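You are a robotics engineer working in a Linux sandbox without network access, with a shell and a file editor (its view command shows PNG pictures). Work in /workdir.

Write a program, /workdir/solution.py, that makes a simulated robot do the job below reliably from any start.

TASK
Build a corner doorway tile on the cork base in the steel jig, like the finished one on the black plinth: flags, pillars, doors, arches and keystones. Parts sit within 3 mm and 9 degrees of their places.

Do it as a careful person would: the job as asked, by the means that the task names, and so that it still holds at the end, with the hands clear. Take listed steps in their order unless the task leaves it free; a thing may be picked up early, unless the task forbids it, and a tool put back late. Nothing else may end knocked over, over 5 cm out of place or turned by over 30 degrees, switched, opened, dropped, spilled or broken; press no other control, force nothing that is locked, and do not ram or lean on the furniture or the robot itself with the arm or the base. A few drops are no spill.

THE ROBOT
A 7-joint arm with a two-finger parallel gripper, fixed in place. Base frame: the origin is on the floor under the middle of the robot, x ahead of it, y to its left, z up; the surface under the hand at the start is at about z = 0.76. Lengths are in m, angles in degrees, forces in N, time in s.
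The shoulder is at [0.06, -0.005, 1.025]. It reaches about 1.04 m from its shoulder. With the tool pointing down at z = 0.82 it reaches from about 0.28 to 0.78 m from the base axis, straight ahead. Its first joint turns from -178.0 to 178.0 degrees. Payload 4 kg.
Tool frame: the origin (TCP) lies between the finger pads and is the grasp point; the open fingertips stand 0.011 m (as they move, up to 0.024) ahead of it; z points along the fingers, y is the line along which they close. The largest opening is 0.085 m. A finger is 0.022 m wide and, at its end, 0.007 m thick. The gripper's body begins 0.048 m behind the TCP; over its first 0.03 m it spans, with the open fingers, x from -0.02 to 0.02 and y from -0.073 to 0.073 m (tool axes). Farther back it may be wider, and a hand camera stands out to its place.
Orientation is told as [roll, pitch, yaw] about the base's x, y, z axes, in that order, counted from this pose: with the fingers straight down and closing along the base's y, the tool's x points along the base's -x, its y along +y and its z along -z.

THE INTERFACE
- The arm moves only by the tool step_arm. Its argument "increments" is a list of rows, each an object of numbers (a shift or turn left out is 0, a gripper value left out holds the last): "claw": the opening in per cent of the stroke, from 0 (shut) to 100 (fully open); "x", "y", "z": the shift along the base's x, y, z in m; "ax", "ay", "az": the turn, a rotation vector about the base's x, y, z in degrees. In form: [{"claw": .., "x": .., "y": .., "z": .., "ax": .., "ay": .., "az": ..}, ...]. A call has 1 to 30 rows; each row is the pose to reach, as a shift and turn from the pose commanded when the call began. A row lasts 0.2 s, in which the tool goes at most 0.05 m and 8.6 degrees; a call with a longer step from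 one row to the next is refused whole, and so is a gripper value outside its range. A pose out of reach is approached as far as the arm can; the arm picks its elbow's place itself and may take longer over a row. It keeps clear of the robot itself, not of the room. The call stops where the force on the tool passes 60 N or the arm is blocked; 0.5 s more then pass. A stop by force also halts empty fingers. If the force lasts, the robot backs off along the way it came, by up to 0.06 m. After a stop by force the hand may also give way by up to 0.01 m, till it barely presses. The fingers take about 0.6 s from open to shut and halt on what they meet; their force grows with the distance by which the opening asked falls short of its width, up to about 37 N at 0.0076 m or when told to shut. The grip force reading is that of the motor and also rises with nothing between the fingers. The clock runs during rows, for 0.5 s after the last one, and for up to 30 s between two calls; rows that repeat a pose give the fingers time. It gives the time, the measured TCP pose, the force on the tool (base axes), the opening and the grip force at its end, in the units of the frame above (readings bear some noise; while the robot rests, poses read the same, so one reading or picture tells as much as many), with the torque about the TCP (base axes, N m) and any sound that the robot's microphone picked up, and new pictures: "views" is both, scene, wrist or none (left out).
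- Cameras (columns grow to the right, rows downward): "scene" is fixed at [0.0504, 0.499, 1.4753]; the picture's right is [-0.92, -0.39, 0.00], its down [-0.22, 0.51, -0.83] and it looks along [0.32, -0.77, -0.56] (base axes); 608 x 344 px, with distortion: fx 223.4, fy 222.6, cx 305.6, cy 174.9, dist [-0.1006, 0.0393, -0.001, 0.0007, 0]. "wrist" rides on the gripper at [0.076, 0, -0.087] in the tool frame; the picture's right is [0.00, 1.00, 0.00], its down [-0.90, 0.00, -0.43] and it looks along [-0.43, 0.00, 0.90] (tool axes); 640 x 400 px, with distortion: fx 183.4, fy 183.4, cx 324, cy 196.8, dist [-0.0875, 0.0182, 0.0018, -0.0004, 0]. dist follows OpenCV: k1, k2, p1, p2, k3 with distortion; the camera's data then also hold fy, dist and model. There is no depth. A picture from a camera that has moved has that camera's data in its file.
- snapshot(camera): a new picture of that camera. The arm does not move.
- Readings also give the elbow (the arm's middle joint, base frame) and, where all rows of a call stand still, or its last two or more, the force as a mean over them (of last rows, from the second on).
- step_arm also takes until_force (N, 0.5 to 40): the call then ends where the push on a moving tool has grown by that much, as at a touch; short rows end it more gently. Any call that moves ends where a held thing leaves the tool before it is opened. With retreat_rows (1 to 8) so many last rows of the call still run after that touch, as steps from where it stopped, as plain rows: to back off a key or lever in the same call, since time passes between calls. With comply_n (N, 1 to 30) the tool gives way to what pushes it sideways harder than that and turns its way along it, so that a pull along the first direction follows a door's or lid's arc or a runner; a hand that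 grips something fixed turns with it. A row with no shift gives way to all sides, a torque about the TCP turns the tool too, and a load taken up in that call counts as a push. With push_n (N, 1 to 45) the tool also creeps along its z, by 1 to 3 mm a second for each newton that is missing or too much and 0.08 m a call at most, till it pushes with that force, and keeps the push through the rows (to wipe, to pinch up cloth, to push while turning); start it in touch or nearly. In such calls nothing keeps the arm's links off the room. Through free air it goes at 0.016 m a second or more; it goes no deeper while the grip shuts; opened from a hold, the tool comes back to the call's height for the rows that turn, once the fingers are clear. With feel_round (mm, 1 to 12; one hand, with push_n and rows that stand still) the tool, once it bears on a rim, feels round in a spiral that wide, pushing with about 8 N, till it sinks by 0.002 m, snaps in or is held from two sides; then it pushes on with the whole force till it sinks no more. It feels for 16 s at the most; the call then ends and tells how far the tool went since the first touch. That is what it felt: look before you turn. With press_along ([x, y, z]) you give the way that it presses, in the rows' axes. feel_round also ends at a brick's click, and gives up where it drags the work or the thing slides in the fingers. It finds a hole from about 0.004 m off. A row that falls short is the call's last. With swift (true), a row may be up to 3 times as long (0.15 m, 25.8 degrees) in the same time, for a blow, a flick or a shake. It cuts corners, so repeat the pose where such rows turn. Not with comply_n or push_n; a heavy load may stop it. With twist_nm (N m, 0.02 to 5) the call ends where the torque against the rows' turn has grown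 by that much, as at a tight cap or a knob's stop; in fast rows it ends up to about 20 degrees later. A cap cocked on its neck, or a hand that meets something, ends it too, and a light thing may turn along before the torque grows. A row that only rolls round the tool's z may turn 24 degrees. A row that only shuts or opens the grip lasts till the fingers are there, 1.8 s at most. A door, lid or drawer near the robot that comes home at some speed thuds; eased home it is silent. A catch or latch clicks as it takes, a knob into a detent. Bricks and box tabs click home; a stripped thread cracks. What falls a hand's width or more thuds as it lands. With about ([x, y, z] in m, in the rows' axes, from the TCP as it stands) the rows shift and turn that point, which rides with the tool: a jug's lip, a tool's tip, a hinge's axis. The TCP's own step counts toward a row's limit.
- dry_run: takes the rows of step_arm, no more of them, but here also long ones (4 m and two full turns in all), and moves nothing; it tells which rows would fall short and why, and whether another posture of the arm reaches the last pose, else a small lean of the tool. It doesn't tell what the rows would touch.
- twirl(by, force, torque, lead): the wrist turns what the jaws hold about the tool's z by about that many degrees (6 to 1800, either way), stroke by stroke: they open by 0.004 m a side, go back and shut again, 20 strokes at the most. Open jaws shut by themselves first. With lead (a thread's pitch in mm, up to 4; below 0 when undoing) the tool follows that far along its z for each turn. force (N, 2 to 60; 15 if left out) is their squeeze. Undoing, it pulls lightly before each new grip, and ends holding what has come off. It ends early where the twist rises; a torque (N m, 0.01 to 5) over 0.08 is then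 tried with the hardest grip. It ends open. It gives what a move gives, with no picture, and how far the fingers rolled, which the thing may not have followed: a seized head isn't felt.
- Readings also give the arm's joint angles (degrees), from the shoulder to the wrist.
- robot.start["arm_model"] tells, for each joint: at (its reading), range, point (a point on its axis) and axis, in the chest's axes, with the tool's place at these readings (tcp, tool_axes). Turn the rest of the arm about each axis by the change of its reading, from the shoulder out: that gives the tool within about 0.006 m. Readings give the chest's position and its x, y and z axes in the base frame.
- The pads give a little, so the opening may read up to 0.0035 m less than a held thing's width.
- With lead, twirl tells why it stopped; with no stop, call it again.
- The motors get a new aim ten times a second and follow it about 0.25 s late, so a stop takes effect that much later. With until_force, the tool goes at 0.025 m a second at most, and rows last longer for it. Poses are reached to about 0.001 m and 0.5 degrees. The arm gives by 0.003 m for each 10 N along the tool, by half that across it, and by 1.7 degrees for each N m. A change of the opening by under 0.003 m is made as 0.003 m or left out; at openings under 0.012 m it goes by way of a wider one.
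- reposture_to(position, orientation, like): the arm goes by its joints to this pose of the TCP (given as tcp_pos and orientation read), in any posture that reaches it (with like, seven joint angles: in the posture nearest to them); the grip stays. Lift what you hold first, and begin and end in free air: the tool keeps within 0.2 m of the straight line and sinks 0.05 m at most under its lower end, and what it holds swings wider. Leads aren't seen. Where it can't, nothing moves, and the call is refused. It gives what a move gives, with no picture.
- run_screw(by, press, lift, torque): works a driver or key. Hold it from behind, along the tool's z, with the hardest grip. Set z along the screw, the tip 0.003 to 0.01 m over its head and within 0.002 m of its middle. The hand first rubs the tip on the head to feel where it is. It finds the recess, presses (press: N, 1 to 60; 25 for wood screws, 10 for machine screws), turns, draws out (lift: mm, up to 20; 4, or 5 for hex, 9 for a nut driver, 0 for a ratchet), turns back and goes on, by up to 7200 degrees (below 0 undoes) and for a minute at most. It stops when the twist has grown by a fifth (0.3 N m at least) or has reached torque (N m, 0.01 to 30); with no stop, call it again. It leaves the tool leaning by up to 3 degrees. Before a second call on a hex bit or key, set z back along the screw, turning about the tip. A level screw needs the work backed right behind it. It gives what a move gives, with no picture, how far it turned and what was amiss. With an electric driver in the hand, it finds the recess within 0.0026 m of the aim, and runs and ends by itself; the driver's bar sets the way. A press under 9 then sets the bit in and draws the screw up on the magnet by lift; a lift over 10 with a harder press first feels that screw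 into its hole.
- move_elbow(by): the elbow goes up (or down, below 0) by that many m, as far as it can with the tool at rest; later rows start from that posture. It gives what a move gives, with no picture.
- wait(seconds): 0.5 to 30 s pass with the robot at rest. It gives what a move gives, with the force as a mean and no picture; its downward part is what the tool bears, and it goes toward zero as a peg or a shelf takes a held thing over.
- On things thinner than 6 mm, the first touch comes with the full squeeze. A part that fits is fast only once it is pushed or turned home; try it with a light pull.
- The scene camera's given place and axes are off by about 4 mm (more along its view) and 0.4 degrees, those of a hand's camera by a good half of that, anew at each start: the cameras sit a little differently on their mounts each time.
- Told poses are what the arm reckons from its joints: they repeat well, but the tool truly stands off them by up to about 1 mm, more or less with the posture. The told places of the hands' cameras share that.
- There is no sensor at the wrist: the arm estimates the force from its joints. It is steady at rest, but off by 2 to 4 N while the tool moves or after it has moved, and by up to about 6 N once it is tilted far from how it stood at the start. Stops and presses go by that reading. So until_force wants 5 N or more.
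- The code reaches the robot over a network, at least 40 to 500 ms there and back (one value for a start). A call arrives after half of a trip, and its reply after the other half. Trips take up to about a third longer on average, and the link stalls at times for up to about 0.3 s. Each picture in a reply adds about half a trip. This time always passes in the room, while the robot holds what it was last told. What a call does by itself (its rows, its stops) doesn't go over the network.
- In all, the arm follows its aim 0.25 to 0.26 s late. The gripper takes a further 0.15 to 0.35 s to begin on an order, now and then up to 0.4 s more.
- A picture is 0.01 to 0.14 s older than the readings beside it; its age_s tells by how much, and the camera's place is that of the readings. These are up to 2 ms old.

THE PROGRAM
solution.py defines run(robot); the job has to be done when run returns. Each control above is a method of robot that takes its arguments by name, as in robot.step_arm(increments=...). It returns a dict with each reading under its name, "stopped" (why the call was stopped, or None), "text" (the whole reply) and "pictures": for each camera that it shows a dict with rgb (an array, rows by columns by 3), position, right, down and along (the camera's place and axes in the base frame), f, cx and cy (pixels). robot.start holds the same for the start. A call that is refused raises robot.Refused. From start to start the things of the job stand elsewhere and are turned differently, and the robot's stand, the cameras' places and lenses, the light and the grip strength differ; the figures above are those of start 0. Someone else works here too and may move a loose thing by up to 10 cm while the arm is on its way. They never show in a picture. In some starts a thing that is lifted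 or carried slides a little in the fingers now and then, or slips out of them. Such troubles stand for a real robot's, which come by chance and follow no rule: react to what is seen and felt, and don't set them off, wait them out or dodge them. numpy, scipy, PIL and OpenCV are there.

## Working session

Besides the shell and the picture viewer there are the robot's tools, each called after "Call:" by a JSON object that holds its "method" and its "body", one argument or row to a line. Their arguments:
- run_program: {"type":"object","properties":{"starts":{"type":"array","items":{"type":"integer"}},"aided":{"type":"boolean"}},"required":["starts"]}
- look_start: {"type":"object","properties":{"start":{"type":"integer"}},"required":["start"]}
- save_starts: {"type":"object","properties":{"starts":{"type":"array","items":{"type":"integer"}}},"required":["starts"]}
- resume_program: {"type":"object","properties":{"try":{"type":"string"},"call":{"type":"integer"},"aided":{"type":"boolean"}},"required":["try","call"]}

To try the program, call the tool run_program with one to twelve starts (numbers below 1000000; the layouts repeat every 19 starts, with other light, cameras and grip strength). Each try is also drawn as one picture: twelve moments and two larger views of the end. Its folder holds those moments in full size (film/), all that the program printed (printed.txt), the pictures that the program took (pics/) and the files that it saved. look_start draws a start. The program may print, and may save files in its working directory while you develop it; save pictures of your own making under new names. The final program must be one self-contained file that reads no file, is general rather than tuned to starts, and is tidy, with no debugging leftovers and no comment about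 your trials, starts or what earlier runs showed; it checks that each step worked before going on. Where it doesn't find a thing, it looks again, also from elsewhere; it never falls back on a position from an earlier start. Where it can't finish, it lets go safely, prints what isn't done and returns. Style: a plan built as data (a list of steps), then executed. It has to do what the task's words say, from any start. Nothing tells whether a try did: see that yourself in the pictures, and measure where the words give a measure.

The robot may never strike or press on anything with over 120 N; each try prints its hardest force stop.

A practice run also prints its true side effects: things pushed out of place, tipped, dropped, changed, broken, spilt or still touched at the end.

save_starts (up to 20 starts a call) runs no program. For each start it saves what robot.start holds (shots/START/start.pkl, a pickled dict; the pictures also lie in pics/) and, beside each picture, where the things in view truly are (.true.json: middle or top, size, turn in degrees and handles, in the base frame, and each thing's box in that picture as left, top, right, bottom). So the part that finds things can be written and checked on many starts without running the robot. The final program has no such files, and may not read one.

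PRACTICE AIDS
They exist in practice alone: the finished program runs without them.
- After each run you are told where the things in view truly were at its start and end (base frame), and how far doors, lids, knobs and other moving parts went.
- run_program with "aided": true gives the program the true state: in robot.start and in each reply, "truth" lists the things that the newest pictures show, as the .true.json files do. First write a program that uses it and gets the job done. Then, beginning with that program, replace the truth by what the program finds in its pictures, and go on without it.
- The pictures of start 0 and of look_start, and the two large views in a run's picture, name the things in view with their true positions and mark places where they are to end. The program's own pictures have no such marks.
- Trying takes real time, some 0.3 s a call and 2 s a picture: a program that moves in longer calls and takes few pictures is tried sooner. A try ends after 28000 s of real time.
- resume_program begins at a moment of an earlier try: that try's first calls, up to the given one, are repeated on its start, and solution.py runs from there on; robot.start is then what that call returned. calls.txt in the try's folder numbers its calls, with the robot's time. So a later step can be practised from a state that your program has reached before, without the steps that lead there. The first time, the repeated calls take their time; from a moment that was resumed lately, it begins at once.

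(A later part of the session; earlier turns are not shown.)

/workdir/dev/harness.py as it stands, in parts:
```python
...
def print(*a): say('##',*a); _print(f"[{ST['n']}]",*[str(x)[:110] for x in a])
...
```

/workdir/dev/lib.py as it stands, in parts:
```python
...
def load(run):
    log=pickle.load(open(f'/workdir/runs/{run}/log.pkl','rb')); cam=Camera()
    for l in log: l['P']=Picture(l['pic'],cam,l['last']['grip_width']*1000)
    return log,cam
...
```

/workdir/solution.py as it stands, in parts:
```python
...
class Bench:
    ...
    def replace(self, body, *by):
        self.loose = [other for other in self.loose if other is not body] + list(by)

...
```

Call:
{"method": "run_program", "body": {
  "starts": [488,472,473,474,475,476,477,478,485,507,479,480],
  "aided": false
}}

```text
start 488: the program ran to its end; ended at 810 s after 438 calls; force stops 0; side effects: none; picture: runs/036_start488/film.png
truly, at the start (base frame, m): holed floor flag middle [0.355, -0.527, 0.764], turned 88.0 degrees; holed floor flag middle [0.338, -0.788, 0.764], turned 71.0 degrees; holed floor flag middle [0.224, -0.547, 0.764], turned -56.0 degrees; plain floor flag middle [0.377, -0.616, 0.764], turned -58.0 degrees; corner pillar middle [0.138, -0.578, 0.798], turned -58.0 degrees; door jamb middle [0.362, -0.703, 0.788], turned 145.0 degrees; door jamb middle [0.086, -0.522, 0.788], turned -101.0 degrees; plank door middle [0.073, -0.632, 0.795], turned -169.0 degrees; plank door middle [0.065, -0.59, 0.795], turned -169.0 degrees; stone arch middle [0.285, -0.543, 0.774], turned -87.0 degrees; stone arch middle [-0.011, -0.535, 0.774], turned -99.0 degrees; ochre keystone middle [0.065, -0.707, 0.768], turned 126.0 degrees; ochre keystone middle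 [0.432, -0.539, 0.768], turned 167.0 degrees
truly, at the end (base frame, m): holed floor flag middle [0.239, -0.656, 0.776], turned -90.0 degrees; holed floor flag middle [0.239, -0.694, 0.776], turned 179.0 degrees; holed floor flag middle [0.201, -0.694, 0.776], turned 90.0 degrees; plain floor flag middle [0.2, -0.656, 0.776], turned 180.0 degrees; corner pillar middle [0.249, -0.704, 0.819], turned -180.0 degrees; door jamb middle [0.191, -0.704, 0.809], turned -180.0 degrees; door jamb middle [0.248, -0.647, 0.809], turned 90.0 degrees; stone arch middle [0.248, -0.667, 0.843], turned 90.0 degrees; stone arch middle [0.212, -0.704, 0.843], turned 180.0 degrees; ochre keystone middle [0.221, -0.704, 0.853], turned 180.0 degrees; ochre keystone middle [0.249, -0.675, 0.853], turned 91.0 degrees; steel tile jig middle [0.22, -0.675, 0.777], turned 180.0 degrees; slotted parts holder middle [0.069, -0.61, 0.769], turned -169.0 degrees; rough plaster cast middle [0.2, -0.81, 0.766], turned 180.0 degrees; stirring rod middle [0.125, -0.865, 0.763], turned -90.0 degrees; finished sample tile middle [0.525, -0.655, 0.818], turned 180.0 degrees
inner flag: stopped in row 1: the held thing left the tool; the commanded pose is now the measured one
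The tile is built.

start 472: the program ran to its end; ended at 1129 s after 553 calls; force stops 0; side effects: none; picture: runs/036_start472/film.png
truly, at the start (base frame, m): holed floor flag middle [0.236, -0.418, 0.764], turned -4.0 degrees; holed floor flag middle [0.377, -0.661, 0.764], turned -118.0 degrees; holed floor flag middle [0.471, -0.657, 0.764], turned 69.0 degrees; plain floor flag middle [0.394, -0.417, 0.764], turned -26.0 degrees; corner pillar middle [0.126, -0.469, 0.798], turned -109.0 degrees; door jamb middle [-0.115, -0.44, 0.788], turned 53.0 degrees; door jamb middle [0.076, -0.649, 0.788], turned -40.0 degrees; plank door middle [-0.058, -0.581, 0.795], turned -170.0 degrees; plank door middle [-0.065, -0.54, 0.795], turned -170.0 degrees; stone arch middle [0.341, -0.483, 0.774], turned -148.0 degrees; stone arch middle [0.056, -0.466, 0.774], turned -144.0 degrees; ochre keystone middle [0.42, -0.604, 0.768], turned 122.0 degrees; ochre keystone middle [0.467, -0.41, 0.768], turned 8.0 degrees; slotted parts holder middle [-0.061, -0.56, 0.769], turned -170.0 degrees; steel tile jig middle [0.22, -0.575, 0.777], turned 180.0 degrees
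truly, at the end (base frame, m): holed floor flag middle [0.201, -0.594, 0.776], turned 90.0 degrees; holed floor flag middle [0.239, -0.556, 0.776], turned -90.0 degrees; holed floor flag middle [0.239, -0.594, 0.776], turned 180.0 degrees; plain floor flag middle [0.2, -0.556, 0.776], turned -179.0 degrees; corner pillar middle [0.248, -0.604, 0.819], turned -180.0 degrees; door jamb middle [0.249, -0.547, 0.809], turned 90.0 degrees; door jamb middle [0.191, -0.604, 0.809], turned 179.0 degrees; stone arch middle [0.212, -0.604, 0.843], turned 180.0 degrees; stone arch middle [0.249, -0.567, 0.843], turned 90.0 degrees; ochre keystone middle [0.249, -0.575, 0.853], turned 90.0 degrees; ochre keystone middle [0.22, -0.604, 0.853], turned 0.0 degrees; steel tile jig middle [0.22, -0.575, 0.777], turned 180.0 degrees; rough plaster cast middle [0.2, -0.71, 0.766], turned 180.0 degrees; stirring rod middle [0.125, -0.765, 0.763], turned -90.0 degrees; slotted parts holder middle [-0.061, -0.56, 0.769], turned -170.0 degrees; finished sample tile middle [0.525, -0.555, 0.818], turned 180.0 degrees
second jamb flag: stopped in row 6: the held thing left the tool; the commanded pose is now the measured one
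second arch: stopped in row 17: the held thing left the tool; the commanded pose is now the measured one
The tile is built.

start 473: the program ran to its end; ended at 1242 s after 777 calls; force stops 0; side effects: none; picture: runs/036_start473/film.png
truly, at the start (base frame, m): holed floor flag middle [0.407, -0.36, 0.764], turned -29.0 degrees; holed floor flag middle [0.443, -0.604, 0.764], turned 70.0 degrees; holed floor flag middle [0.203, -0.34, 0.764], turned 77.0 degrees; plain floor flag middle [0.397, -0.457, 0.764], turned -87.0 degrees; corner pillar middle [0.008, -0.345, 0.798], turned -83.0 degrees; door jamb middle [0.406, -0.294, 0.788], turned 78.0 degrees; door jamb middle [0.423, -0.506, 0.788], turned 46.0 degrees; plank door middle [0.074, -0.489, 0.795], turned -176.0 degrees; plank door middle [0.071, -0.447, 0.795], turned -176.0 degrees; stone arch middle [0.164, -0.428, 0.774], turned -99.0 degrees; stone arch middle [-0.011, -0.41, 0.774], turned 15.0 degrees; ochre keystone middle [0.336, -0.339, 0.768], turned 56.0 degrees; ochre keystone middle [0.468, -0.409, 0.768], turned 29.0 degrees; steel tile jig middle [0.27, -0.475, 0.777], turned 180.0 degrees; slotted parts holder middle [0.072, -0.468, 0.769], turned -176.0 degrees; rough plaster cast middle [0.25, -0.61, 0.766], turned 180.0 degrees
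truly, at the end (base frame, m): holed floor flag middle [0.289, -0.456, 0.776], turned -90.0 degrees; holed floor flag middle [0.289, -0.494, 0.776], turned -180.0 degrees; holed floor flag middle [0.251, -0.494, 0.776], turned 90.0 degrees; plain floor flag middle [0.251, -0.456, 0.776], turned 180.0 degrees; corner pillar middle [0.298, -0.504, 0.819], turned 179.0 degrees; door jamb middle [0.299, -0.447, 0.809], turned 90.0 degrees; door jamb middle [0.242, -0.503, 0.809], turned -180.0 degrees; plank door middle [-0.152, -0.439, 0.763], turned 80.0 degrees; plank door middle [0.27, -0.503, 0.811], turned 180.0 degrees; stone arch middle [0.164, -0.428, 0.774], turned -99.0 degrees; stone arch middle [-0.011, -0.41, 0.774], turned 15.0 degrees; ochre keystone middle [0.336, -0.339, 0.768], turned 56.0 degrees; ochre keystone middle [0.468, -0.409, 0.768], turned 29.0 degrees; grey floor tile middle [-0.16, -0.58, 0.764], turned -175.0 degrees; single doorway tile middle [-0.075, -0.58, 0.789], turned 180.0 degrees; slotted parts holder middle [0.072, -0.468, 0.769], turned -176.0 degrees
first door: stopped in row 5: the held thing left the tool; the commanded pose is now the measured one
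second door: the door is not where it was
second door: the door is not where it was
Stopped: the second door failed again and again.
Not done: second door, first arch, second arch, first keystone, second keystone

start 474: the program ran to its end; ended at 695 s after 417 calls; force stops 0; side effects: none; picture: runs/036_start474/film.png
truly, at the start (base frame, m): holed floor flag middle [0.672, -0.185, 0.764], turned -41.0 degrees; holed floor flag middle [0.644, -0.072, 0.764], turned 93.0 degrees; holed floor flag middle [0.404, -0.313, 0.764], turned -112.0 degrees; plain floor flag middle [0.786, -0.13, 0.764], turned -62.0 degrees; corner pillar middle [0.326, -0.371, 0.798], turned 21.0 degrees; door jamb middle [0.26, -0.39, 0.788], turned 5.0 degrees; door jamb middle [0.646, -0.251, 0.788], turned -74.0 degrees; plank door middle [0.314, -0.272, 0.795], turned -127.0 degrees; plank door middle [0.28, -0.246, 0.795], turned -127.0 degrees; stone arch middle [0.219, -0.347, 0.774], turned 126.0 degrees; stone arch middle [0.384, -0.4, 0.774], turned 23.0 degrees; ochre keystone middle [0.527, -0.088, 0.768], turned -63.0 degrees; ochre keystone middle [0.584, -0.109, 0.768], turned 41.0 degrees; slotted parts holder middle [0.297, -0.259, 0.769], turned -127.0 degrees; single doorway tile middle [0.357, -0.534, 0.789], turned -135.0 degrees; grey floor tile middle [0.297, -0.594, 0.764], turned -130.0 degrees
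truly, at the end (base frame, m): holed floor flag middle [0.527, -0.189, 0.776], turned -45.0 degrees; holed floor flag middle [0.554, -0.215, 0.776], turned -136.0 degrees; holed floor flag middle [0.527, -0.243, 0.776], turned 134.0 degrees; plain floor flag middle [0.5, -0.215, 0.776], turned -135.0 degrees; corner pillar middle [0.567, -0.215, 0.819], turned -135.0 degrees; door jamb middle [0.526, -0.175, 0.809], turned 135.0 degrees; door jamb middle [0.527, -0.256, 0.809], turned -135.0 degrees; plank door middle [0.547, -0.236, 0.811], turned -135.0 degrees; stone arch middle [0.541, -0.19, 0.843], turned 135.0 degrees; stone arch middle [0.541, -0.242, 0.843], turned -134.0 degrees; ochre keystone middle [0.546, -0.195, 0.853], turned -45.0 degrees; ochre keystone middle [0.546, -0.236, 0.853], turned 46.0 degrees; steel tile jig middle [0.527, -0.216, 0.777], turned -135.0 degrees; slotted parts holder middle [0.297, -0.259, 0.769], turned -127.0 degrees; rough plaster cast middle [0.608, -0.325, 0.766], turned -135.0 degrees; stirring rod middle [0.594, -0.417, 0.763], turned -45.0 degrees
The tile is built.

start 475: the program ran to its end; ended at 713 s after 388 calls; force stops 0; side effects: none; picture: runs/036_start475/film.png
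truly, at the start (base frame, m): holed floor flag middle [0.737, -0.218, 0.764], turned -71.0 degrees; holed floor flag middle [0.372, -0.244, 0.764], turned 50.0 degrees; holed floor flag middle [0.651, -0.204, 0.764], turned -179.0 degrees; plain floor flag middle [0.445, -0.176, 0.764], turned -29.0 degrees; corner pillar middle [0.288, -0.418, 0.798], turned 59.0 degrees; door jamb middle [0.421, -0.369, 0.788], turned -46.0 degrees; door jamb middle [0.315, -0.385, 0.788], turned 18.0 degrees; plank door middle [0.38, -0.479, 0.795], turned -174.0 degrees; plank door middle [0.375, -0.437, 0.795], turned -174.0 degrees; stone arch middle [0.625, -0.089, 0.774], turned 121.0 degrees; stone arch middle [0.259, -0.355, 0.774], turned 82.0 degrees; ochre keystone middle [0.591, -0.175, 0.768], turned -66.0 degrees; ochre keystone middle [0.665, -0.317, 0.768], turned -60.0 degrees; finished sample tile middle [0.728, -0.056, 0.818], turned -135.0 degrees; steel tile jig middle [0.527, -0.286, 0.777], turned -135.0 degrees
truly, at the end (base frame, m): holed floor flag middle [0.554, -0.286, 0.776], turned -135.0 degrees; holed floor flag middle [0.527, -0.26, 0.776], turned -45.0 degrees; holed floor flag middle [0.527, -0.313, 0.776], turned 134.0 degrees; plain floor flag middle [0.5, -0.286, 0.776], turned -135.0 degrees; corner pillar middle [0.567, -0.286, 0.819], turned -135.0 degrees; door jamb middle [0.527, -0.327, 0.809], turned -134.0 degrees; door jamb middle [0.527, -0.246, 0.809], turned 135.0 degrees; plank door middle [0.547, -0.266, 0.811], turned 135.0 degrees; plank door middle [0.547, -0.307, 0.811], turned -135.0 degrees; stone arch middle [0.542, -0.261, 0.843], turned 135.0 degrees; stone arch middle [0.542, -0.313, 0.843], turned -135.0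 degrees; ochre keystone middle [0.547, -0.307, 0.853], turned 45.0 degrees; ochre keystone middle [0.547, -0.266, 0.853], turned -45.0 degrees; steel tile jig middle [0.527, -0.286, 0.777], turned -135.0 degrees; rough plaster cast middle [0.608, -0.396, 0.766], turned -135.0 degrees; slotted parts holder middle [0.378, -0.457, 0.769], turned -174.0 degrees
The tile is built.

start 476: the program ran to its end; ended at 948 s after 479 calls; force stops 0; side effects: none; picture: runs/036_start476/film.png
truly, at the start (base frame, m): holed floor flag middle [0.534, -0.145, 0.764], turned -102.0 degrees; holed floor flag middle [0.419, -0.24, 0.764], turned -73.0 degrees; holed floor flag middle [0.676, -0.164, 0.764], turned 103.0 degrees; plain floor flag middle [0.58, -0.022, 0.764], turned -27.0 degrees; corner pillar middle [0.47, -0.165, 0.798], turned 75.0 degrees; door jamb middle [0.294, -0.296, 0.788], turned -108.0 degrees; door jamb middle [0.309, -0.528, 0.788], turned -168.0 degrees; plank door middle [0.378, -0.427, 0.795], turned -137.0 degrees; plank door middle [0.349, -0.397, 0.795], turned -137.0 degrees; stone arch middle [0.439, -0.362, 0.774], turned 77.0 degrees; stone arch middle [0.219, -0.414, 0.774], turned 62.0 degrees; ochre keystone middle [0.574, -0.095, 0.768], turned -175.0 degrees; ochre keystone middle [0.356, -0.293, 0.768], turned 81.0 degrees; steel tile jig middle [0.527, -0.286, 0.777], turned -135.0 degrees; slotted parts holder middle [0.364, -0.412, 0.769], turned -137.0 degrees; rough plaster cast middle [0.608, -0.396, 0.766], turned -135.0 degrees
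truly, at the end (base frame, m): holed floor flag middle [0.527, -0.26, 0.776], turned -45.0 degrees; holed floor flag middle [0.527, -0.314, 0.776], turned 135.0 degrees; holed floor flag middle [0.554, -0.286, 0.776], turned -135.0 degrees; plain floor flag middle [0.5, -0.287, 0.776], turned -135.0 degrees; corner pillar middle [0.567, -0.287, 0.819], turned -135.0 degrees; door jamb middle [0.527, -0.327, 0.809], turned -137.0 degrees; door jamb middle [0.527, -0.246, 0.809], turned 135.0 degrees; plank door middle [0.547, -0.307, 0.811], turned -136.0 degrees; plank door middle [0.547, -0.266, 0.811], turned -45.0 degrees; stone arch middle [0.541, -0.313, 0.843], turned -135.0 degrees; stone arch middle [0.541, -0.261, 0.843], turned 135.0 degrees; ochre keystone middle [0.547, -0.267, 0.853], turned 135.0 degrees; ochre keystone middle [0.547, -0.307, 0.853], turned 45.0 degrees; steel tile jig middle [0.527, -0.287, 0.777], turned -135.0 degrees; slotted parts holder middle [0.364, -0.412, 0.769], turned -137.0 degrees; rough plaster cast middle [0.608, -0.396, 0.766], turned -135.0 degrees
corner flag: a loose part has moved
The tile is built.

start 477: the program ran to its end; ended at 748 s after 408 calls; force stops 0; side effects: none; picture: runs/036_start477/film.png
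truly, at the start (base frame, m): holed floor flag middle [0.356, -0.612, 0.764], turned 57.0 degrees; holed floor flag middle [0.206, -0.648, 0.764], turned -4.0 degrees; holed floor flag middle [0.294, -0.479, 0.764], turned -90.0 degrees; plain floor flag middle [0.132, -0.408, 0.764], turned -107.0 degrees; corner pillar middle [-0.186, -0.417, 0.798], turned -101.0 degrees; door jamb middle [0.013, -0.539, 0.788], turned -44.0 degrees; door jamb middle [0.224, -0.527, 0.788], turned -150.0 degrees; plank door middle [-0.104, -0.505, 0.795], turned 172.0 degrees; plank door middle [-0.098, -0.464, 0.795], turned 172.0 degrees; stone arch middle [0.001, -0.398, 0.774], turned -46.0 degrees; stone arch middle [0.068, -0.392, 0.774], turned 116.0 degrees; ochre keystone middle [0.215, -0.588, 0.768], turned 110.0 degrees; ochre keystone middle [0.298, -0.552, 0.768], turned -63.0 degrees; steel tile jig middle [0.12, -0.525, 0.777], turned 180.0 degrees; slotted parts holder middle [-0.101, -0.484, 0.769], turned 172.0 degrees; rough plaster cast middle [0.1, -0.66, 0.766], turned 180.0 degrees
truly, at the end (base frame, m): holed floor flag middle [0.139, -0.544, 0.776], turned -179.0 degrees; holed floor flag middle [0.1, -0.544, 0.776], turned 90.0 degrees; holed floor flag middle [0.138, -0.506, 0.776], turned -90.0 degrees; plain floor flag middle [0.1, -0.506, 0.776], turned 180.0 degrees; corner pillar middle [0.148, -0.553, 0.819], turned 179.0 degrees; door jamb middle [0.148, -0.496, 0.809], turned 92.0 degrees; door jamb middle [0.091, -0.554, 0.809], turned -180.0 degrees; plank door middle [0.12, -0.553, 0.811], turned -180.0 degrees; plank door middle [0.149, -0.525, 0.811], turned -90.0 degrees; stone arch middle [0.149, -0.517, 0.843], turned 90.0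 degrees; stone arch middle [0.112, -0.553, 0.843], turned -180.0 degrees; ochre keystone middle [0.12, -0.553, 0.853], turned -180.0 degrees; ochre keystone middle [0.148, -0.525, 0.853], turned -90.0 degrees; steel tile jig middle [0.12, -0.525, 0.777], turned -180.0 degrees; rough plaster cast middle [0.1, -0.66, 0.766], turned 180.0 degrees; slotted parts holder middle [-0.101, -0.484, 0.769], turned 173.0 degrees
The tile is built.

start 478: the program ran to its end; ended at 792 s after 441 calls; force stops 0; side effects: none; picture: runs/036_start478/film.png
truly, at the start (base frame, m): holed floor flag middle [0.556, -0.18, 0.764], turned 38.0 degrees; holed floor flag middle [0.464, -0.203, 0.764], turned -60.0 degrees; holed floor flag middle [0.299, -0.276, 0.764], turned -88.0 degrees; plain floor flag middle [0.606, -0.252, 0.764], turned -3.0 degrees; corner pillar middle [0.405, -0.16, 0.798], turned 176.0 degrees; door jamb middle [0.147, -0.41, 0.788], turned -73.0 degrees; door jamb middle [0.225, -0.288, 0.788], turned -95.0 degrees; plank door middle [0.228, -0.477, 0.795], turned -155.0 degrees; plank door middle [0.21, -0.439, 0.795], turned -155.0 degrees; stone arch middle [0.503, -0.083, 0.774], turned 19.0 degrees; stone arch middle [0.322, -0.399, 0.774], turned -126.0 degrees; ochre keystone middle [0.231, -0.366, 0.768], turned 165.0 degrees; ochre keystone middle [0.649, -0.209, 0.768], turned 130.0 degrees; finished sample tile middle [0.622, -0.092, 0.818], turned -135.0 degrees; steel tile jig middle [0.421, -0.322, 0.777], turned -135.0 degrees; rough plaster cast middle [0.502, -0.431, 0.766], turned -135.0 degrees
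truly, at the end (base frame, m): holed floor flag middle [0.448, -0.322, 0.776], turned -134.0 degrees; holed floor flag middle [0.421, -0.349, 0.776], turned 135.0 degrees; holed floor flag middle [0.421, -0.294, 0.776], turned -43.0 degrees; plain floor flag middle [0.394, -0.321, 0.776], turned -135.0 degrees; corner pillar middle [0.462, -0.322, 0.819], turned -135.0 degrees; door jamb middle [0.421, -0.282, 0.809], turned 135.0 degrees; door jamb middle [0.421, -0.362, 0.809], turned -135.0 degrees; plank door middle [0.441, -0.302, 0.811], turned -45.0 degrees; stone arch middle [0.435, -0.296, 0.843], turned 135.0 degrees; stone arch middle [0.435, -0.347, 0.843], turned -135.0 degrees; ochre keystone middle [0.441, -0.341, 0.853], turned -135.0 degrees; ochre keystone middle [0.441, -0.301, 0.853], turned 135.0 degrees; steel tile jig middle [0.421, -0.322, 0.777], turned -135.0 degrees; rough plaster cast middle [0.502, -0.431, 0.766], turned -135.0 degrees; slotted parts holder middle [0.218, -0.457, 0.769], turned -154.0 degrees; stirring rod middle [0.488, -0.523, 0.763], turned -45.0 degrees
The tile is built.

start 485: the program ran to its end; ended at 805 s after 466 calls; force stops 0; side effects: none; picture: runs/036_start485/film.png
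truly, at the start (base frame, m): holed floor flag middle [0.098, -0.504, 0.764], turned -135.0 degrees; holed floor flag middle [0.414, -0.403, 0.764], turned -76.0 degrees; holed floor flag middle [0.33, -0.64, 0.764], turned -153.0 degrees; plain floor flag middle [0.156, -0.41, 0.764], turned 174.0 degrees; corner pillar middle [0.285, -0.405, 0.798], turned 137.0 degrees; door jamb middle [-0.043, -0.476, 0.788], turned 66.0 degrees; door jamb middle [0.341, -0.465, 0.788], turned -38.0 degrees; plank door middle [0.012, -0.57, 0.795], turned -179.0 degrees; plank door middle [0.011, -0.528, 0.795], turned -179.0 degrees; stone arch middle [0.395, -0.477, 0.774], turned 75.0 degrees; stone arch middle [-0.153, -0.431, 0.774], turned 92.0 degrees; ochre keystone middle [0.164, -0.36, 0.768], turned -176.0 degrees; ochre keystone middle [0.21, -0.366, 0.768], turned -59.0 degrees; steel tile jig middle [0.22, -0.525, 0.777], turned -180.0 degrees; slotted parts holder middle [0.012, -0.549, 0.769], turned -179.0 degrees; rough plaster cast middle [0.2, -0.66, 0.766], turned -180.0 degrees
truly, at the end (base frame, m): holed floor flag middle [0.201, -0.544, 0.776], turned 90.0 degrees; holed floor flag middle [0.239, -0.544, 0.776], turned -179.0 degrees; holed floor flag middle [0.239, -0.506, 0.776], turned -90.0 degrees; plain floor flag middle [0.201, -0.506, 0.776], turned -180.0 degrees; corner pillar middle [0.249, -0.554, 0.819], turned 179.0 degrees; door jamb middle [0.249, -0.497, 0.809], turned 91.0 degrees; door jamb middle [0.192, -0.553, 0.809], turned -179.0 degrees; plank door middle [0.249, -0.525, 0.811], turned -90.0 degrees; stone arch middle [0.212, -0.553, 0.843], turned 180.0 degrees; stone arch middle [0.249, -0.517, 0.843], turned 89.0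 degrees; ochre keystone middle [0.248, -0.525, 0.853], turned 89.0 degrees; ochre keystone middle [0.221, -0.553, 0.853], turned -1.0 degrees; steel tile jig middle [0.22, -0.525, 0.777], turned -180.0 degrees; rough plaster cast middle [0.2, -0.66, 0.766], turned -180.0 degrees; slotted parts holder middle [0.012, -0.548, 0.769], turned -179.0 degrees; stirring rod middle [0.125, -0.715, 0.763], turned -90.0 degrees
second jamb flag: stopped in row 6: the held thing left the tool; the commanded pose is now the measured one
The tile is built.

start 507: the program ran to its end; ended at 726 s after 411 calls; force stops 0; side effects: none; picture: runs/036_start507/film.png
truly, at the start (base frame, m): holed floor flag middle [0.355, -0.527, 0.764], turned 88.0 degrees; holed floor flag middle [0.338, -0.788, 0.764], turned 71.0 degrees; holed floor flag middle [0.224, -0.547, 0.764], turned -56.0 degrees; plain floor flag middle [0.377, -0.616, 0.764], turned -58.0 degrees; corner pillar middle [0.138, -0.578, 0.798], turned -58.0 degrees; door jamb middle [0.362, -0.703, 0.788], turned 145.0 degrees; door jamb middle [0.086, -0.522, 0.788], turned -101.0 degrees; plank door middle [0.073, -0.632, 0.795], turned -169.0 degrees; plank door middle [0.065, -0.59, 0.795], turned -169.0 degrees; stone arch middle [0.285, -0.543, 0.774], turned -87.0 degrees; stone arch middle [-0.011, -0.535, 0.774], turned -99.0 degrees; ochre keystone middle [0.065, -0.707, 0.768], turned 126.0 degrees; ochre keystone middle [0.432, -0.539, 0.768], turned 167.0 degrees; slotted parts holder middle [0.069, -0.611, 0.769], turned -169.0 degrees; steel tile jig middle [0.22, -0.675, 0.777], turned 180.0 degrees
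truly, at the end (base frame, m): holed floor flag middle [0.2, -0.694, 0.776], turned 90.0 degrees; holed floor flag middle [0.239, -0.694, 0.776], turned 180.0 degrees; holed floor flag middle [0.239, -0.656, 0.776], turned -90.0 degrees; plain floor flag middle [0.201, -0.656, 0.776], turned -179.0 degrees; corner pillar middle [0.248, -0.704, 0.819], turned -180.0 degrees; door jamb middle [0.191, -0.704, 0.809], turned 180.0 degrees; door jamb middle [0.248, -0.646, 0.809], turned 90.0 degrees; plank door middle [0.248, -0.675, 0.811], turned -90.0 degrees; stone arch middle [0.248, -0.667, 0.843], turned 90.0 degrees; stone arch middle [0.212, -0.704, 0.843], turned 180.0 degrees; ochre keystone middle [0.22, -0.704, 0.853], turned -179.0 degrees; ochre keystone middle [0.248, -0.676, 0.853], turned 90.0 degrees; steel tile jig middle [0.22, -0.675, 0.777], turned 180.0 degrees; slotted parts holder middle [0.069, -0.61, 0.769], turned -170.0 degrees; rough plaster cast middle [0.2, -0.81, 0.766], turned 180.0 degrees; stirring rod middle [0.125, -0.865, 0.763], turned -90.0 degrees
The tile is built.

start 479: the program ran to its end; ended at 875 s after 538 calls; force stops 0; side effects: none; picture: runs/036_start479/film.png
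truly, at the start (base frame, m): holed floor flag middle [0.724, -0.259, 0.764], turned 5.0 degrees; holed floor flag middle [0.644, -0.203, 0.764], turned 178.0 degrees; holed floor flag middle [0.572, -0.166, 0.764], turned -5.0 degrees; plain floor flag middle [0.577, -0.081, 0.764], turned -119.0 degrees; corner pillar middle [0.499, -0.15, 0.798], turned 147.0 degrees; door jamb middle [0.315, -0.291, 0.788], turned 86.0 degrees; door jamb middle [0.284, -0.527, 0.788], turned -62.0 degrees; plank door middle [0.348, -0.452, 0.795], turned -110.0 degrees; plank door middle [0.309, -0.437, 0.795], turned -110.0 degrees; stone arch middle [0.215, -0.499, 0.774], turned 147.0 degrees; stone arch middle [0.245, -0.381, 0.774], turned -91.0 degrees; ochre keystone middle [0.386, -0.204, 0.768], turned -109.0 degrees; ochre keystone middle [0.642, -0.359, 0.768], turned 33.0 degrees; finished sample tile middle [0.693, -0.092, 0.818], turned -135.0 degrees; steel tile jig middle [0.492, -0.322, 0.777], turned -135.0 degrees; rough plaster cast middle [0.573, -0.431, 0.766], turned -135.0 degrees
truly, at the end (base frame, m): holed floor flag middle [0.492, -0.349, 0.776], turned 135.0 degrees; holed floor flag middle [0.492, -0.294, 0.776], turned -45.0 degrees; holed floor flag middle [0.518, -0.322, 0.776], turned -135.0 degrees; plain floor flag middle [0.465, -0.322, 0.776], turned -135.0 degrees; corner pillar middle [0.532, -0.321, 0.819], turned -135.0 degrees; door jamb middle [0.492, -0.362, 0.809], turned -135.0 degrees; door jamb middle [0.492, -0.281, 0.809], turned 135.0 degrees; plank door middle [0.512, -0.302, 0.811], turned -45.0 degrees; stone arch middle [0.506, -0.296, 0.843], turned 135.0 degrees; stone arch middle [0.507, -0.347, 0.843], turned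 -135.0 degrees; ochre keystone middle [0.512, -0.301, 0.853], turned -45.0 degrees; ochre keystone middle [0.512, -0.341, 0.853], turned 45.0 degrees; steel tile jig middle [0.492, -0.322, 0.777], turned -135.0 degrees; slotted parts holder middle [0.328, -0.444, 0.769], turned -110.0 degrees; rough plaster cast middle [0.573, -0.431, 0.766], turned -135.0 degrees; stirring rod middle [0.559, -0.523, 0.763], turned -45.0 degrees
corner flag: stopped in row 16: the held thing left the tool; the commanded pose is now the measured one
first arch: the arch has just been moved
The tile is built.

start 480: the program ran to its end; ended at 920 s after 540 calls; force stops 0; side effects: none; picture: runs/036_start480/film.png
truly, at the start (base frame, m): holed floor flag middle [0.457, -0.651, 0.764], turned -7.0 degrees; holed floor flag middle [0.361, -0.643, 0.764], turned -161.0 degrees; holed floor flag middle [0.382, -0.435, 0.764], turned -99.0 degrees; plain floor flag middle [0.424, -0.56, 0.764], turned -107.0 degrees; corner pillar middle [0.01, -0.405, 0.798], turned -155.0 degrees; door jamb middle [-0.101, -0.361, 0.788], turned -178.0 degrees; door jamb middle [0.122, -0.375, 0.788], turned -70.0 degrees; plank door middle [0.046, -0.51, 0.795], turned 144.0 degrees; plank door middle [0.071, -0.477, 0.795], turned 144.0 degrees; stone arch middle [0.231, -0.401, 0.774], turned 163.0 degrees; stone arch middle [0.07, -0.378, 0.774], turned -102.0 degrees; ochre keystone middle [0.16, -0.414, 0.768], turned 76.0 degrees; ochre keystone middle [0.478, -0.592, 0.768], turned -136.0 degrees; steel tile jig middle [0.27, -0.525, 0.777], turned 180.0 degrees; slotted parts holder middle [0.058, -0.494, 0.769], turned 144.0 degrees; rough plaster cast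 middle [0.25, -0.66, 0.766], turned 180.0 degrees
truly, at the end (base frame, m): holed floor flag middle [0.289, -0.544, 0.776], turned 179.0 degrees; holed floor flag middle [0.289, -0.506, 0.776], turned -90.0 degrees; holed floor flag middle [0.251, -0.544, 0.776], turned 90.0 degrees; plain floor flag middle [0.251, -0.506, 0.776], turned 180.0 degrees; corner pillar middle [0.298, -0.554, 0.819], turned 179.0 degrees; door jamb middle [0.299, -0.496, 0.809], turned 91.0 degrees; door jamb middle [0.241, -0.553, 0.809], turned -180.0 degrees; plank door middle [0.299, -0.525, 0.811], turned 90.0 degrees; stone arch middle [0.262, -0.554, 0.843], turned 180.0 degrees; stone arch middle [0.298, -0.517, 0.843], turned 90.0 degrees; ochre keystone middle [0.27, -0.554, 0.853], turned 179.0 degrees; ochre keystone middle [0.298, -0.525, 0.853], turned 90.0 degrees; steel tile jig middle [0.27, -0.525, 0.777], turned 180.0 degrees; rough plaster cast middle [0.25, -0.66, 0.766], turned 180.0 degrees; slotted parts holder middle [0.058, -0.494, 0.769], turned 144.0 degrees; stirring rod middle [0.175, -0.715, 0.763], turned -90.0 degrees
second jamb flag: stopped in row 10: the held thing left the tool; the commanded pose is now the measured one
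second jamb flag: the holed flag is not where it was
The tile is built.
```

```bash
cd /workdir; cp solution.py data/solution_run036.py; cp -r src src_bak9; export OMP_NUM_THREADS=1 OPENBLAS_NUM_THREADS=1; cat > /tmp/p.py <<'E'
import json,glob,os,numpy as np,cv2,sys
run='036_start473'
ns=sorted(int(os.path.basename(f).split('_')[0]) for f in glob.glob(f'/workdir/runs/{run}/pics/*_wrist.json'))
calls=[l.split() for l in open(f'/workdir/runs/{run}/calls.txt')]; snaps=[int(c[0]) for c in calls if c[3]=='snapshot']
out=[]
for n,c in list(zip(ns[1:],snaps))[66:]:
    d=json.load(open(f'/workdir/runs/{run}/pics/{n:03d}_wrist.json'))
    out.append(f"{n}/{c}:{(np.array(d['position'])*1000).round().astype(int).tolist()}{d['along'][2]:.1f}".replace(' ','').replace('-0.9',''))
print(' '.join(out))
E
python3 /tmp/p.py
```

```text
236/205:[271,-474,1067] 238/207:[380,-464,947] 241/209:[466,-548,1010] 243/211:[371,-560,938] 251/219:[317,-503,940] 261/228:[241,-433,966] 263/230:[170,-504,965] 265/232:[271,-475,1067] 268/234:[349,-281,947] 270/236:[466,-306,948] 272/238:[391,-368,938] 280/246:[299,-523,940] 290/254:[299,-375,966] 292/256:[229,-446,966] 294/258:[270,-474,1066] 296/260:[79,-551,956] 298/262:[71,-429,955] 300/264:[151,-484,946] 309/272:[540,-375,1010] 311/274:[410,-376,1013] 313/276:[281,-374,1012] 315/278:[151,-375,1012] 317/280:[20,-375,1011] 319/282:[-110,-374,1012] 321/284:[-109,-565,1012] 323/286:[20,-565,1012] 325/288:[150,-565,1013] 327/290:[280,-565,1011] 330/292:[411,-564,1011] 332/294:[541,-566,1012] 334/296:[459,-475,1106] 336/298:[211,-475,1108] 338/300:[-40,-474,1107] 340/302:[209,-452,993] 342/304:[248,-536,994] 344/306:[332,-498,993] 347/308:[294,-414,994] 349/310:[75,-507,955] 351/312:[68,-386,956] 353/314:[147,-441,946] 362/322:[346,-503,1029] 371/331:[271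,-434,968] 373/333:[201,-503,967] 375/335:[271,-474,1067] 377/337:[23,-518,897] 379/339:[141,-546,905] 382/341:[53,-650,845]-0.6 390/349:[-68,-476,954]-0.8 398/357:[-171,-414,950] 400/359:[-67,-476,950] 403/361:[-159,-511,942] 407/365:[540,-374,1012] 409/367:[411,-376,1011] 411/369:[280,-375,1013] 413/371:[152,-374,1012] 415/373:[20,-375,1011] 417/375:[-110,-376,1012] 419/377:[-109,-566,1011] 421/379:[21,-563,1012] 423/381:[150,-566,1012] 425/383:[279,-565,1013] 427/385:[411,-564,1012] 429/387:[540,-566,1012] 432/389:[462,-475,1106] 434/391:[211,-476,1108] 436/393:[-41,-474,1107] 438/395:[210,-452,994] 440/397:[247,-535,994] 442/399:[331,-498,994] 444/401:[294,-415,993] 447/403:[-79,-398,904] 449/405:[-165,-483,929] 451/407:[-202,-358,817]-0.4 457/413:[-85,-464,922] 464/420:[-171,-414,951] 466/422:[-68,-475,951] 469/424:[-158,-511,941] 474/429:[-157,-510,896] 481/436:[-172,-414,950] 483/438:[-67,-475,951] 485/440:[-158,-510,942] 490/445:[-158,-511,896] 498/452:[-171,-415,950] 500/454:[-67,-474,951] 502/456:[-158,-511,940] 509/463:[-158,-510,897] 516/470:[-171,-415,952] 518/472:[-68,-476,950] 520/474:[-158,-510,942] 528/482:[-158,-510,896] 536/489:[-171,-414,951] 538/491:[-67,-476,950] 540/493:[-158,-510,941] 545/498:[-157,-511,897] 552/505:[-171,-415,951] 554/507:[-68,-475,951] 556/509:[-158,-510,942] 565/517:[-157,-511,896] 572/524:[-172,-415,950] 574/526:[-67,-475,951] 576/528:[-158,-509,941] 584/536:[-157,-510,897] 591/543:[-172,-415,951] 593/545:[-67,-475,951] 595/547:[-158,-510,941] 603/554:[-157,-510,897] 610/561:[-170,-415,952] 612/563:[-69,-474,950] 614/565:[-159,-510,942] 619/570:[-157,-511,897] 626/577:[-172,-415,951] 628/579:[-68,-475,950] 630/581:[-157,-510,941] 635/586:[-158,-510,896] 643/593:[-172,-415,951] 645/595:[-68,-475,951] 647/597:[-158,-511,941] 655/605:[-158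,-510,896] 662/612:[-171,-414,951] 664/614:[-68,-475,951] 666/616:[-158,-510,942] 671/621:[-157,-511,896] 679/628:[-170,-416,951] 681/630:[-68,-475,951] 683/632:[-158,-511,941] 688/637:[-157,-510,896] 695/644:[-171,-415,951] 697/646:[-68,-475,951] 699/648:[-157,-510,941] 704/653:[-158,-511,895] 711/660:[-172,-415,951] 713/662:[-67,-476,950] 715/664:[-158,-509,942] 722/670:[-157,-510,896] 729/677:[-172,-415,950] 731/679:[-68,-476,951] 733/681:[-158,-510,942] 739/687:[-157,-512,896] 746/694:[-172,-415,951] 748/696:[-68,-475,950] 750/698:[-157,-511,941] 758/706:[-157,-510,897] 766/713:[-172,-415,951] 768/715:[-67,-475,950] 770/717:[-158,-510,942] 775/722:[542,-374,1012] 777/724:[410,-376,1013] 779/726:[280,-375,1012] 781/728:[151,-376,1012] 783/730:[20,-374,1012] 785/732:[-109,-375,1011] 787/734:[-109,-566,1012] 789/736:[20,-564,1013] 791/738:[150,-565,1012] 793/740:[281,-564,1012] 795/742:[411,-565,1012] 797/744:[540,-565,1012] 799/746:[460,-475,1107] 801/748:[210,-475,1106] 803/750:[-40,-475,1107] 805/752:[211,-451,993] 807/754:[247,-536,994] 810/756:[331,-498,993] 812/758:[293,-414,994] 814/760:[-123,-513,897] 816/762:[-63,-409,898] 818/764:[8,-519,818]-0.4 825/771:[-160,-438,923]
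```

View /workdir/runs/036_start473/film.png

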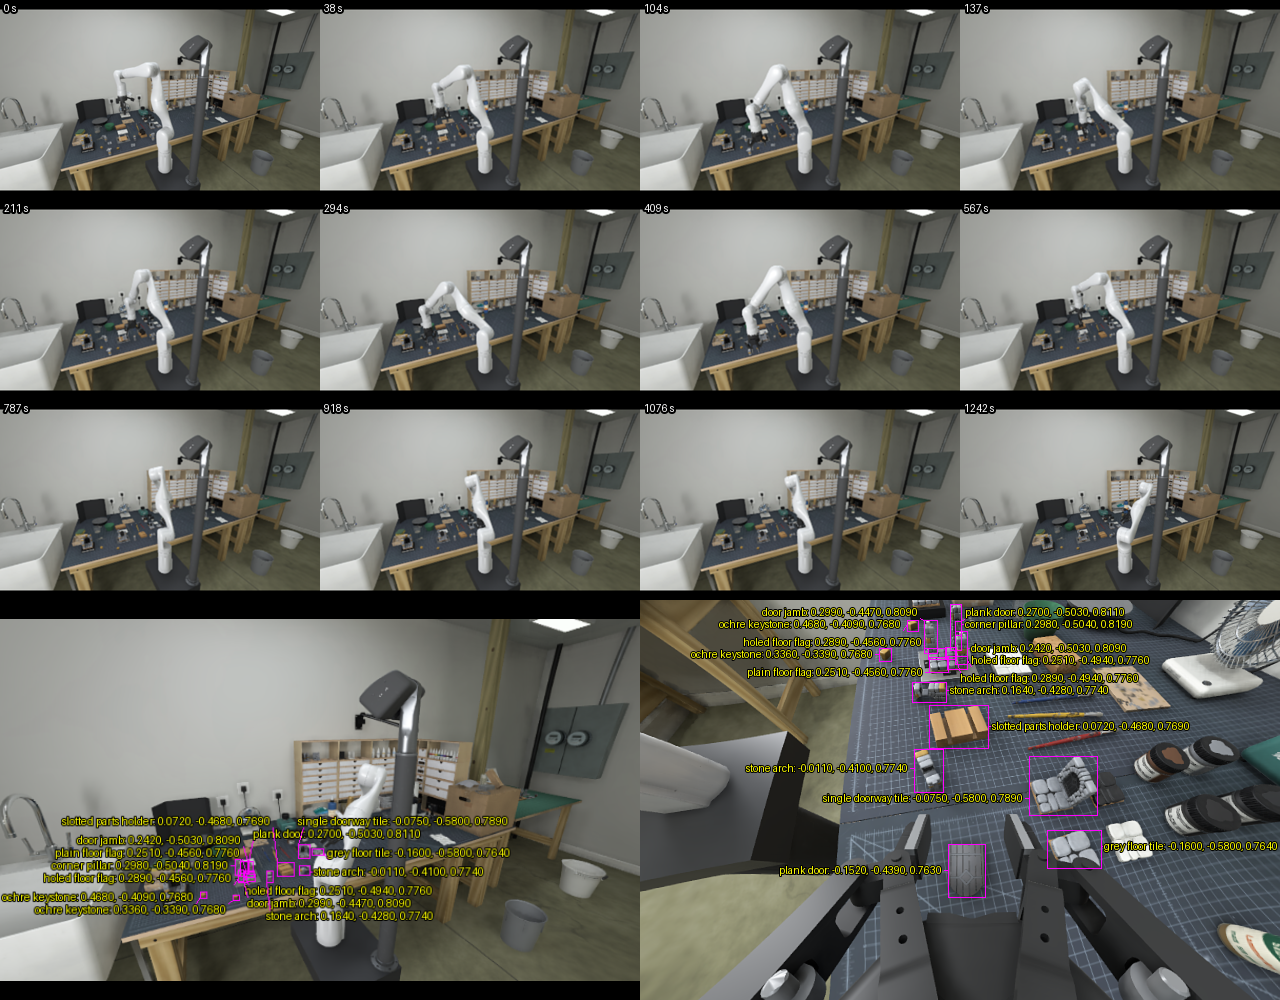

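```bash
cd /workdir; cat > /tmp/m.py <<'E'
import cv2,numpy as np,sys
run=sys.argv[1]; ns=[int(x) for x in sys.argv[2:]]
ims=[cv2.imread(f'/workdir/runs/{run}/pics/{n:03d}_wrist.png')[20:340,130:520].copy() for n in ns]
for im,n in zip(ims,ns): cv2.putText(im,str(n),(5,20),0,.7,(0,255,255),2)
while len(ims)%4: ims.append(ims[0]*0)
cv2.imwrite('/tmp/a.png',np.vstack([np.hstack(ims[k:k+4]) for k in range(0,len(ims),4)]))
E
python3 /tmp/m.py 036_start473 382 390 398 447 451 457 464 466 469 474 485 490 750 758 766 825
```

```text
(no output)
```

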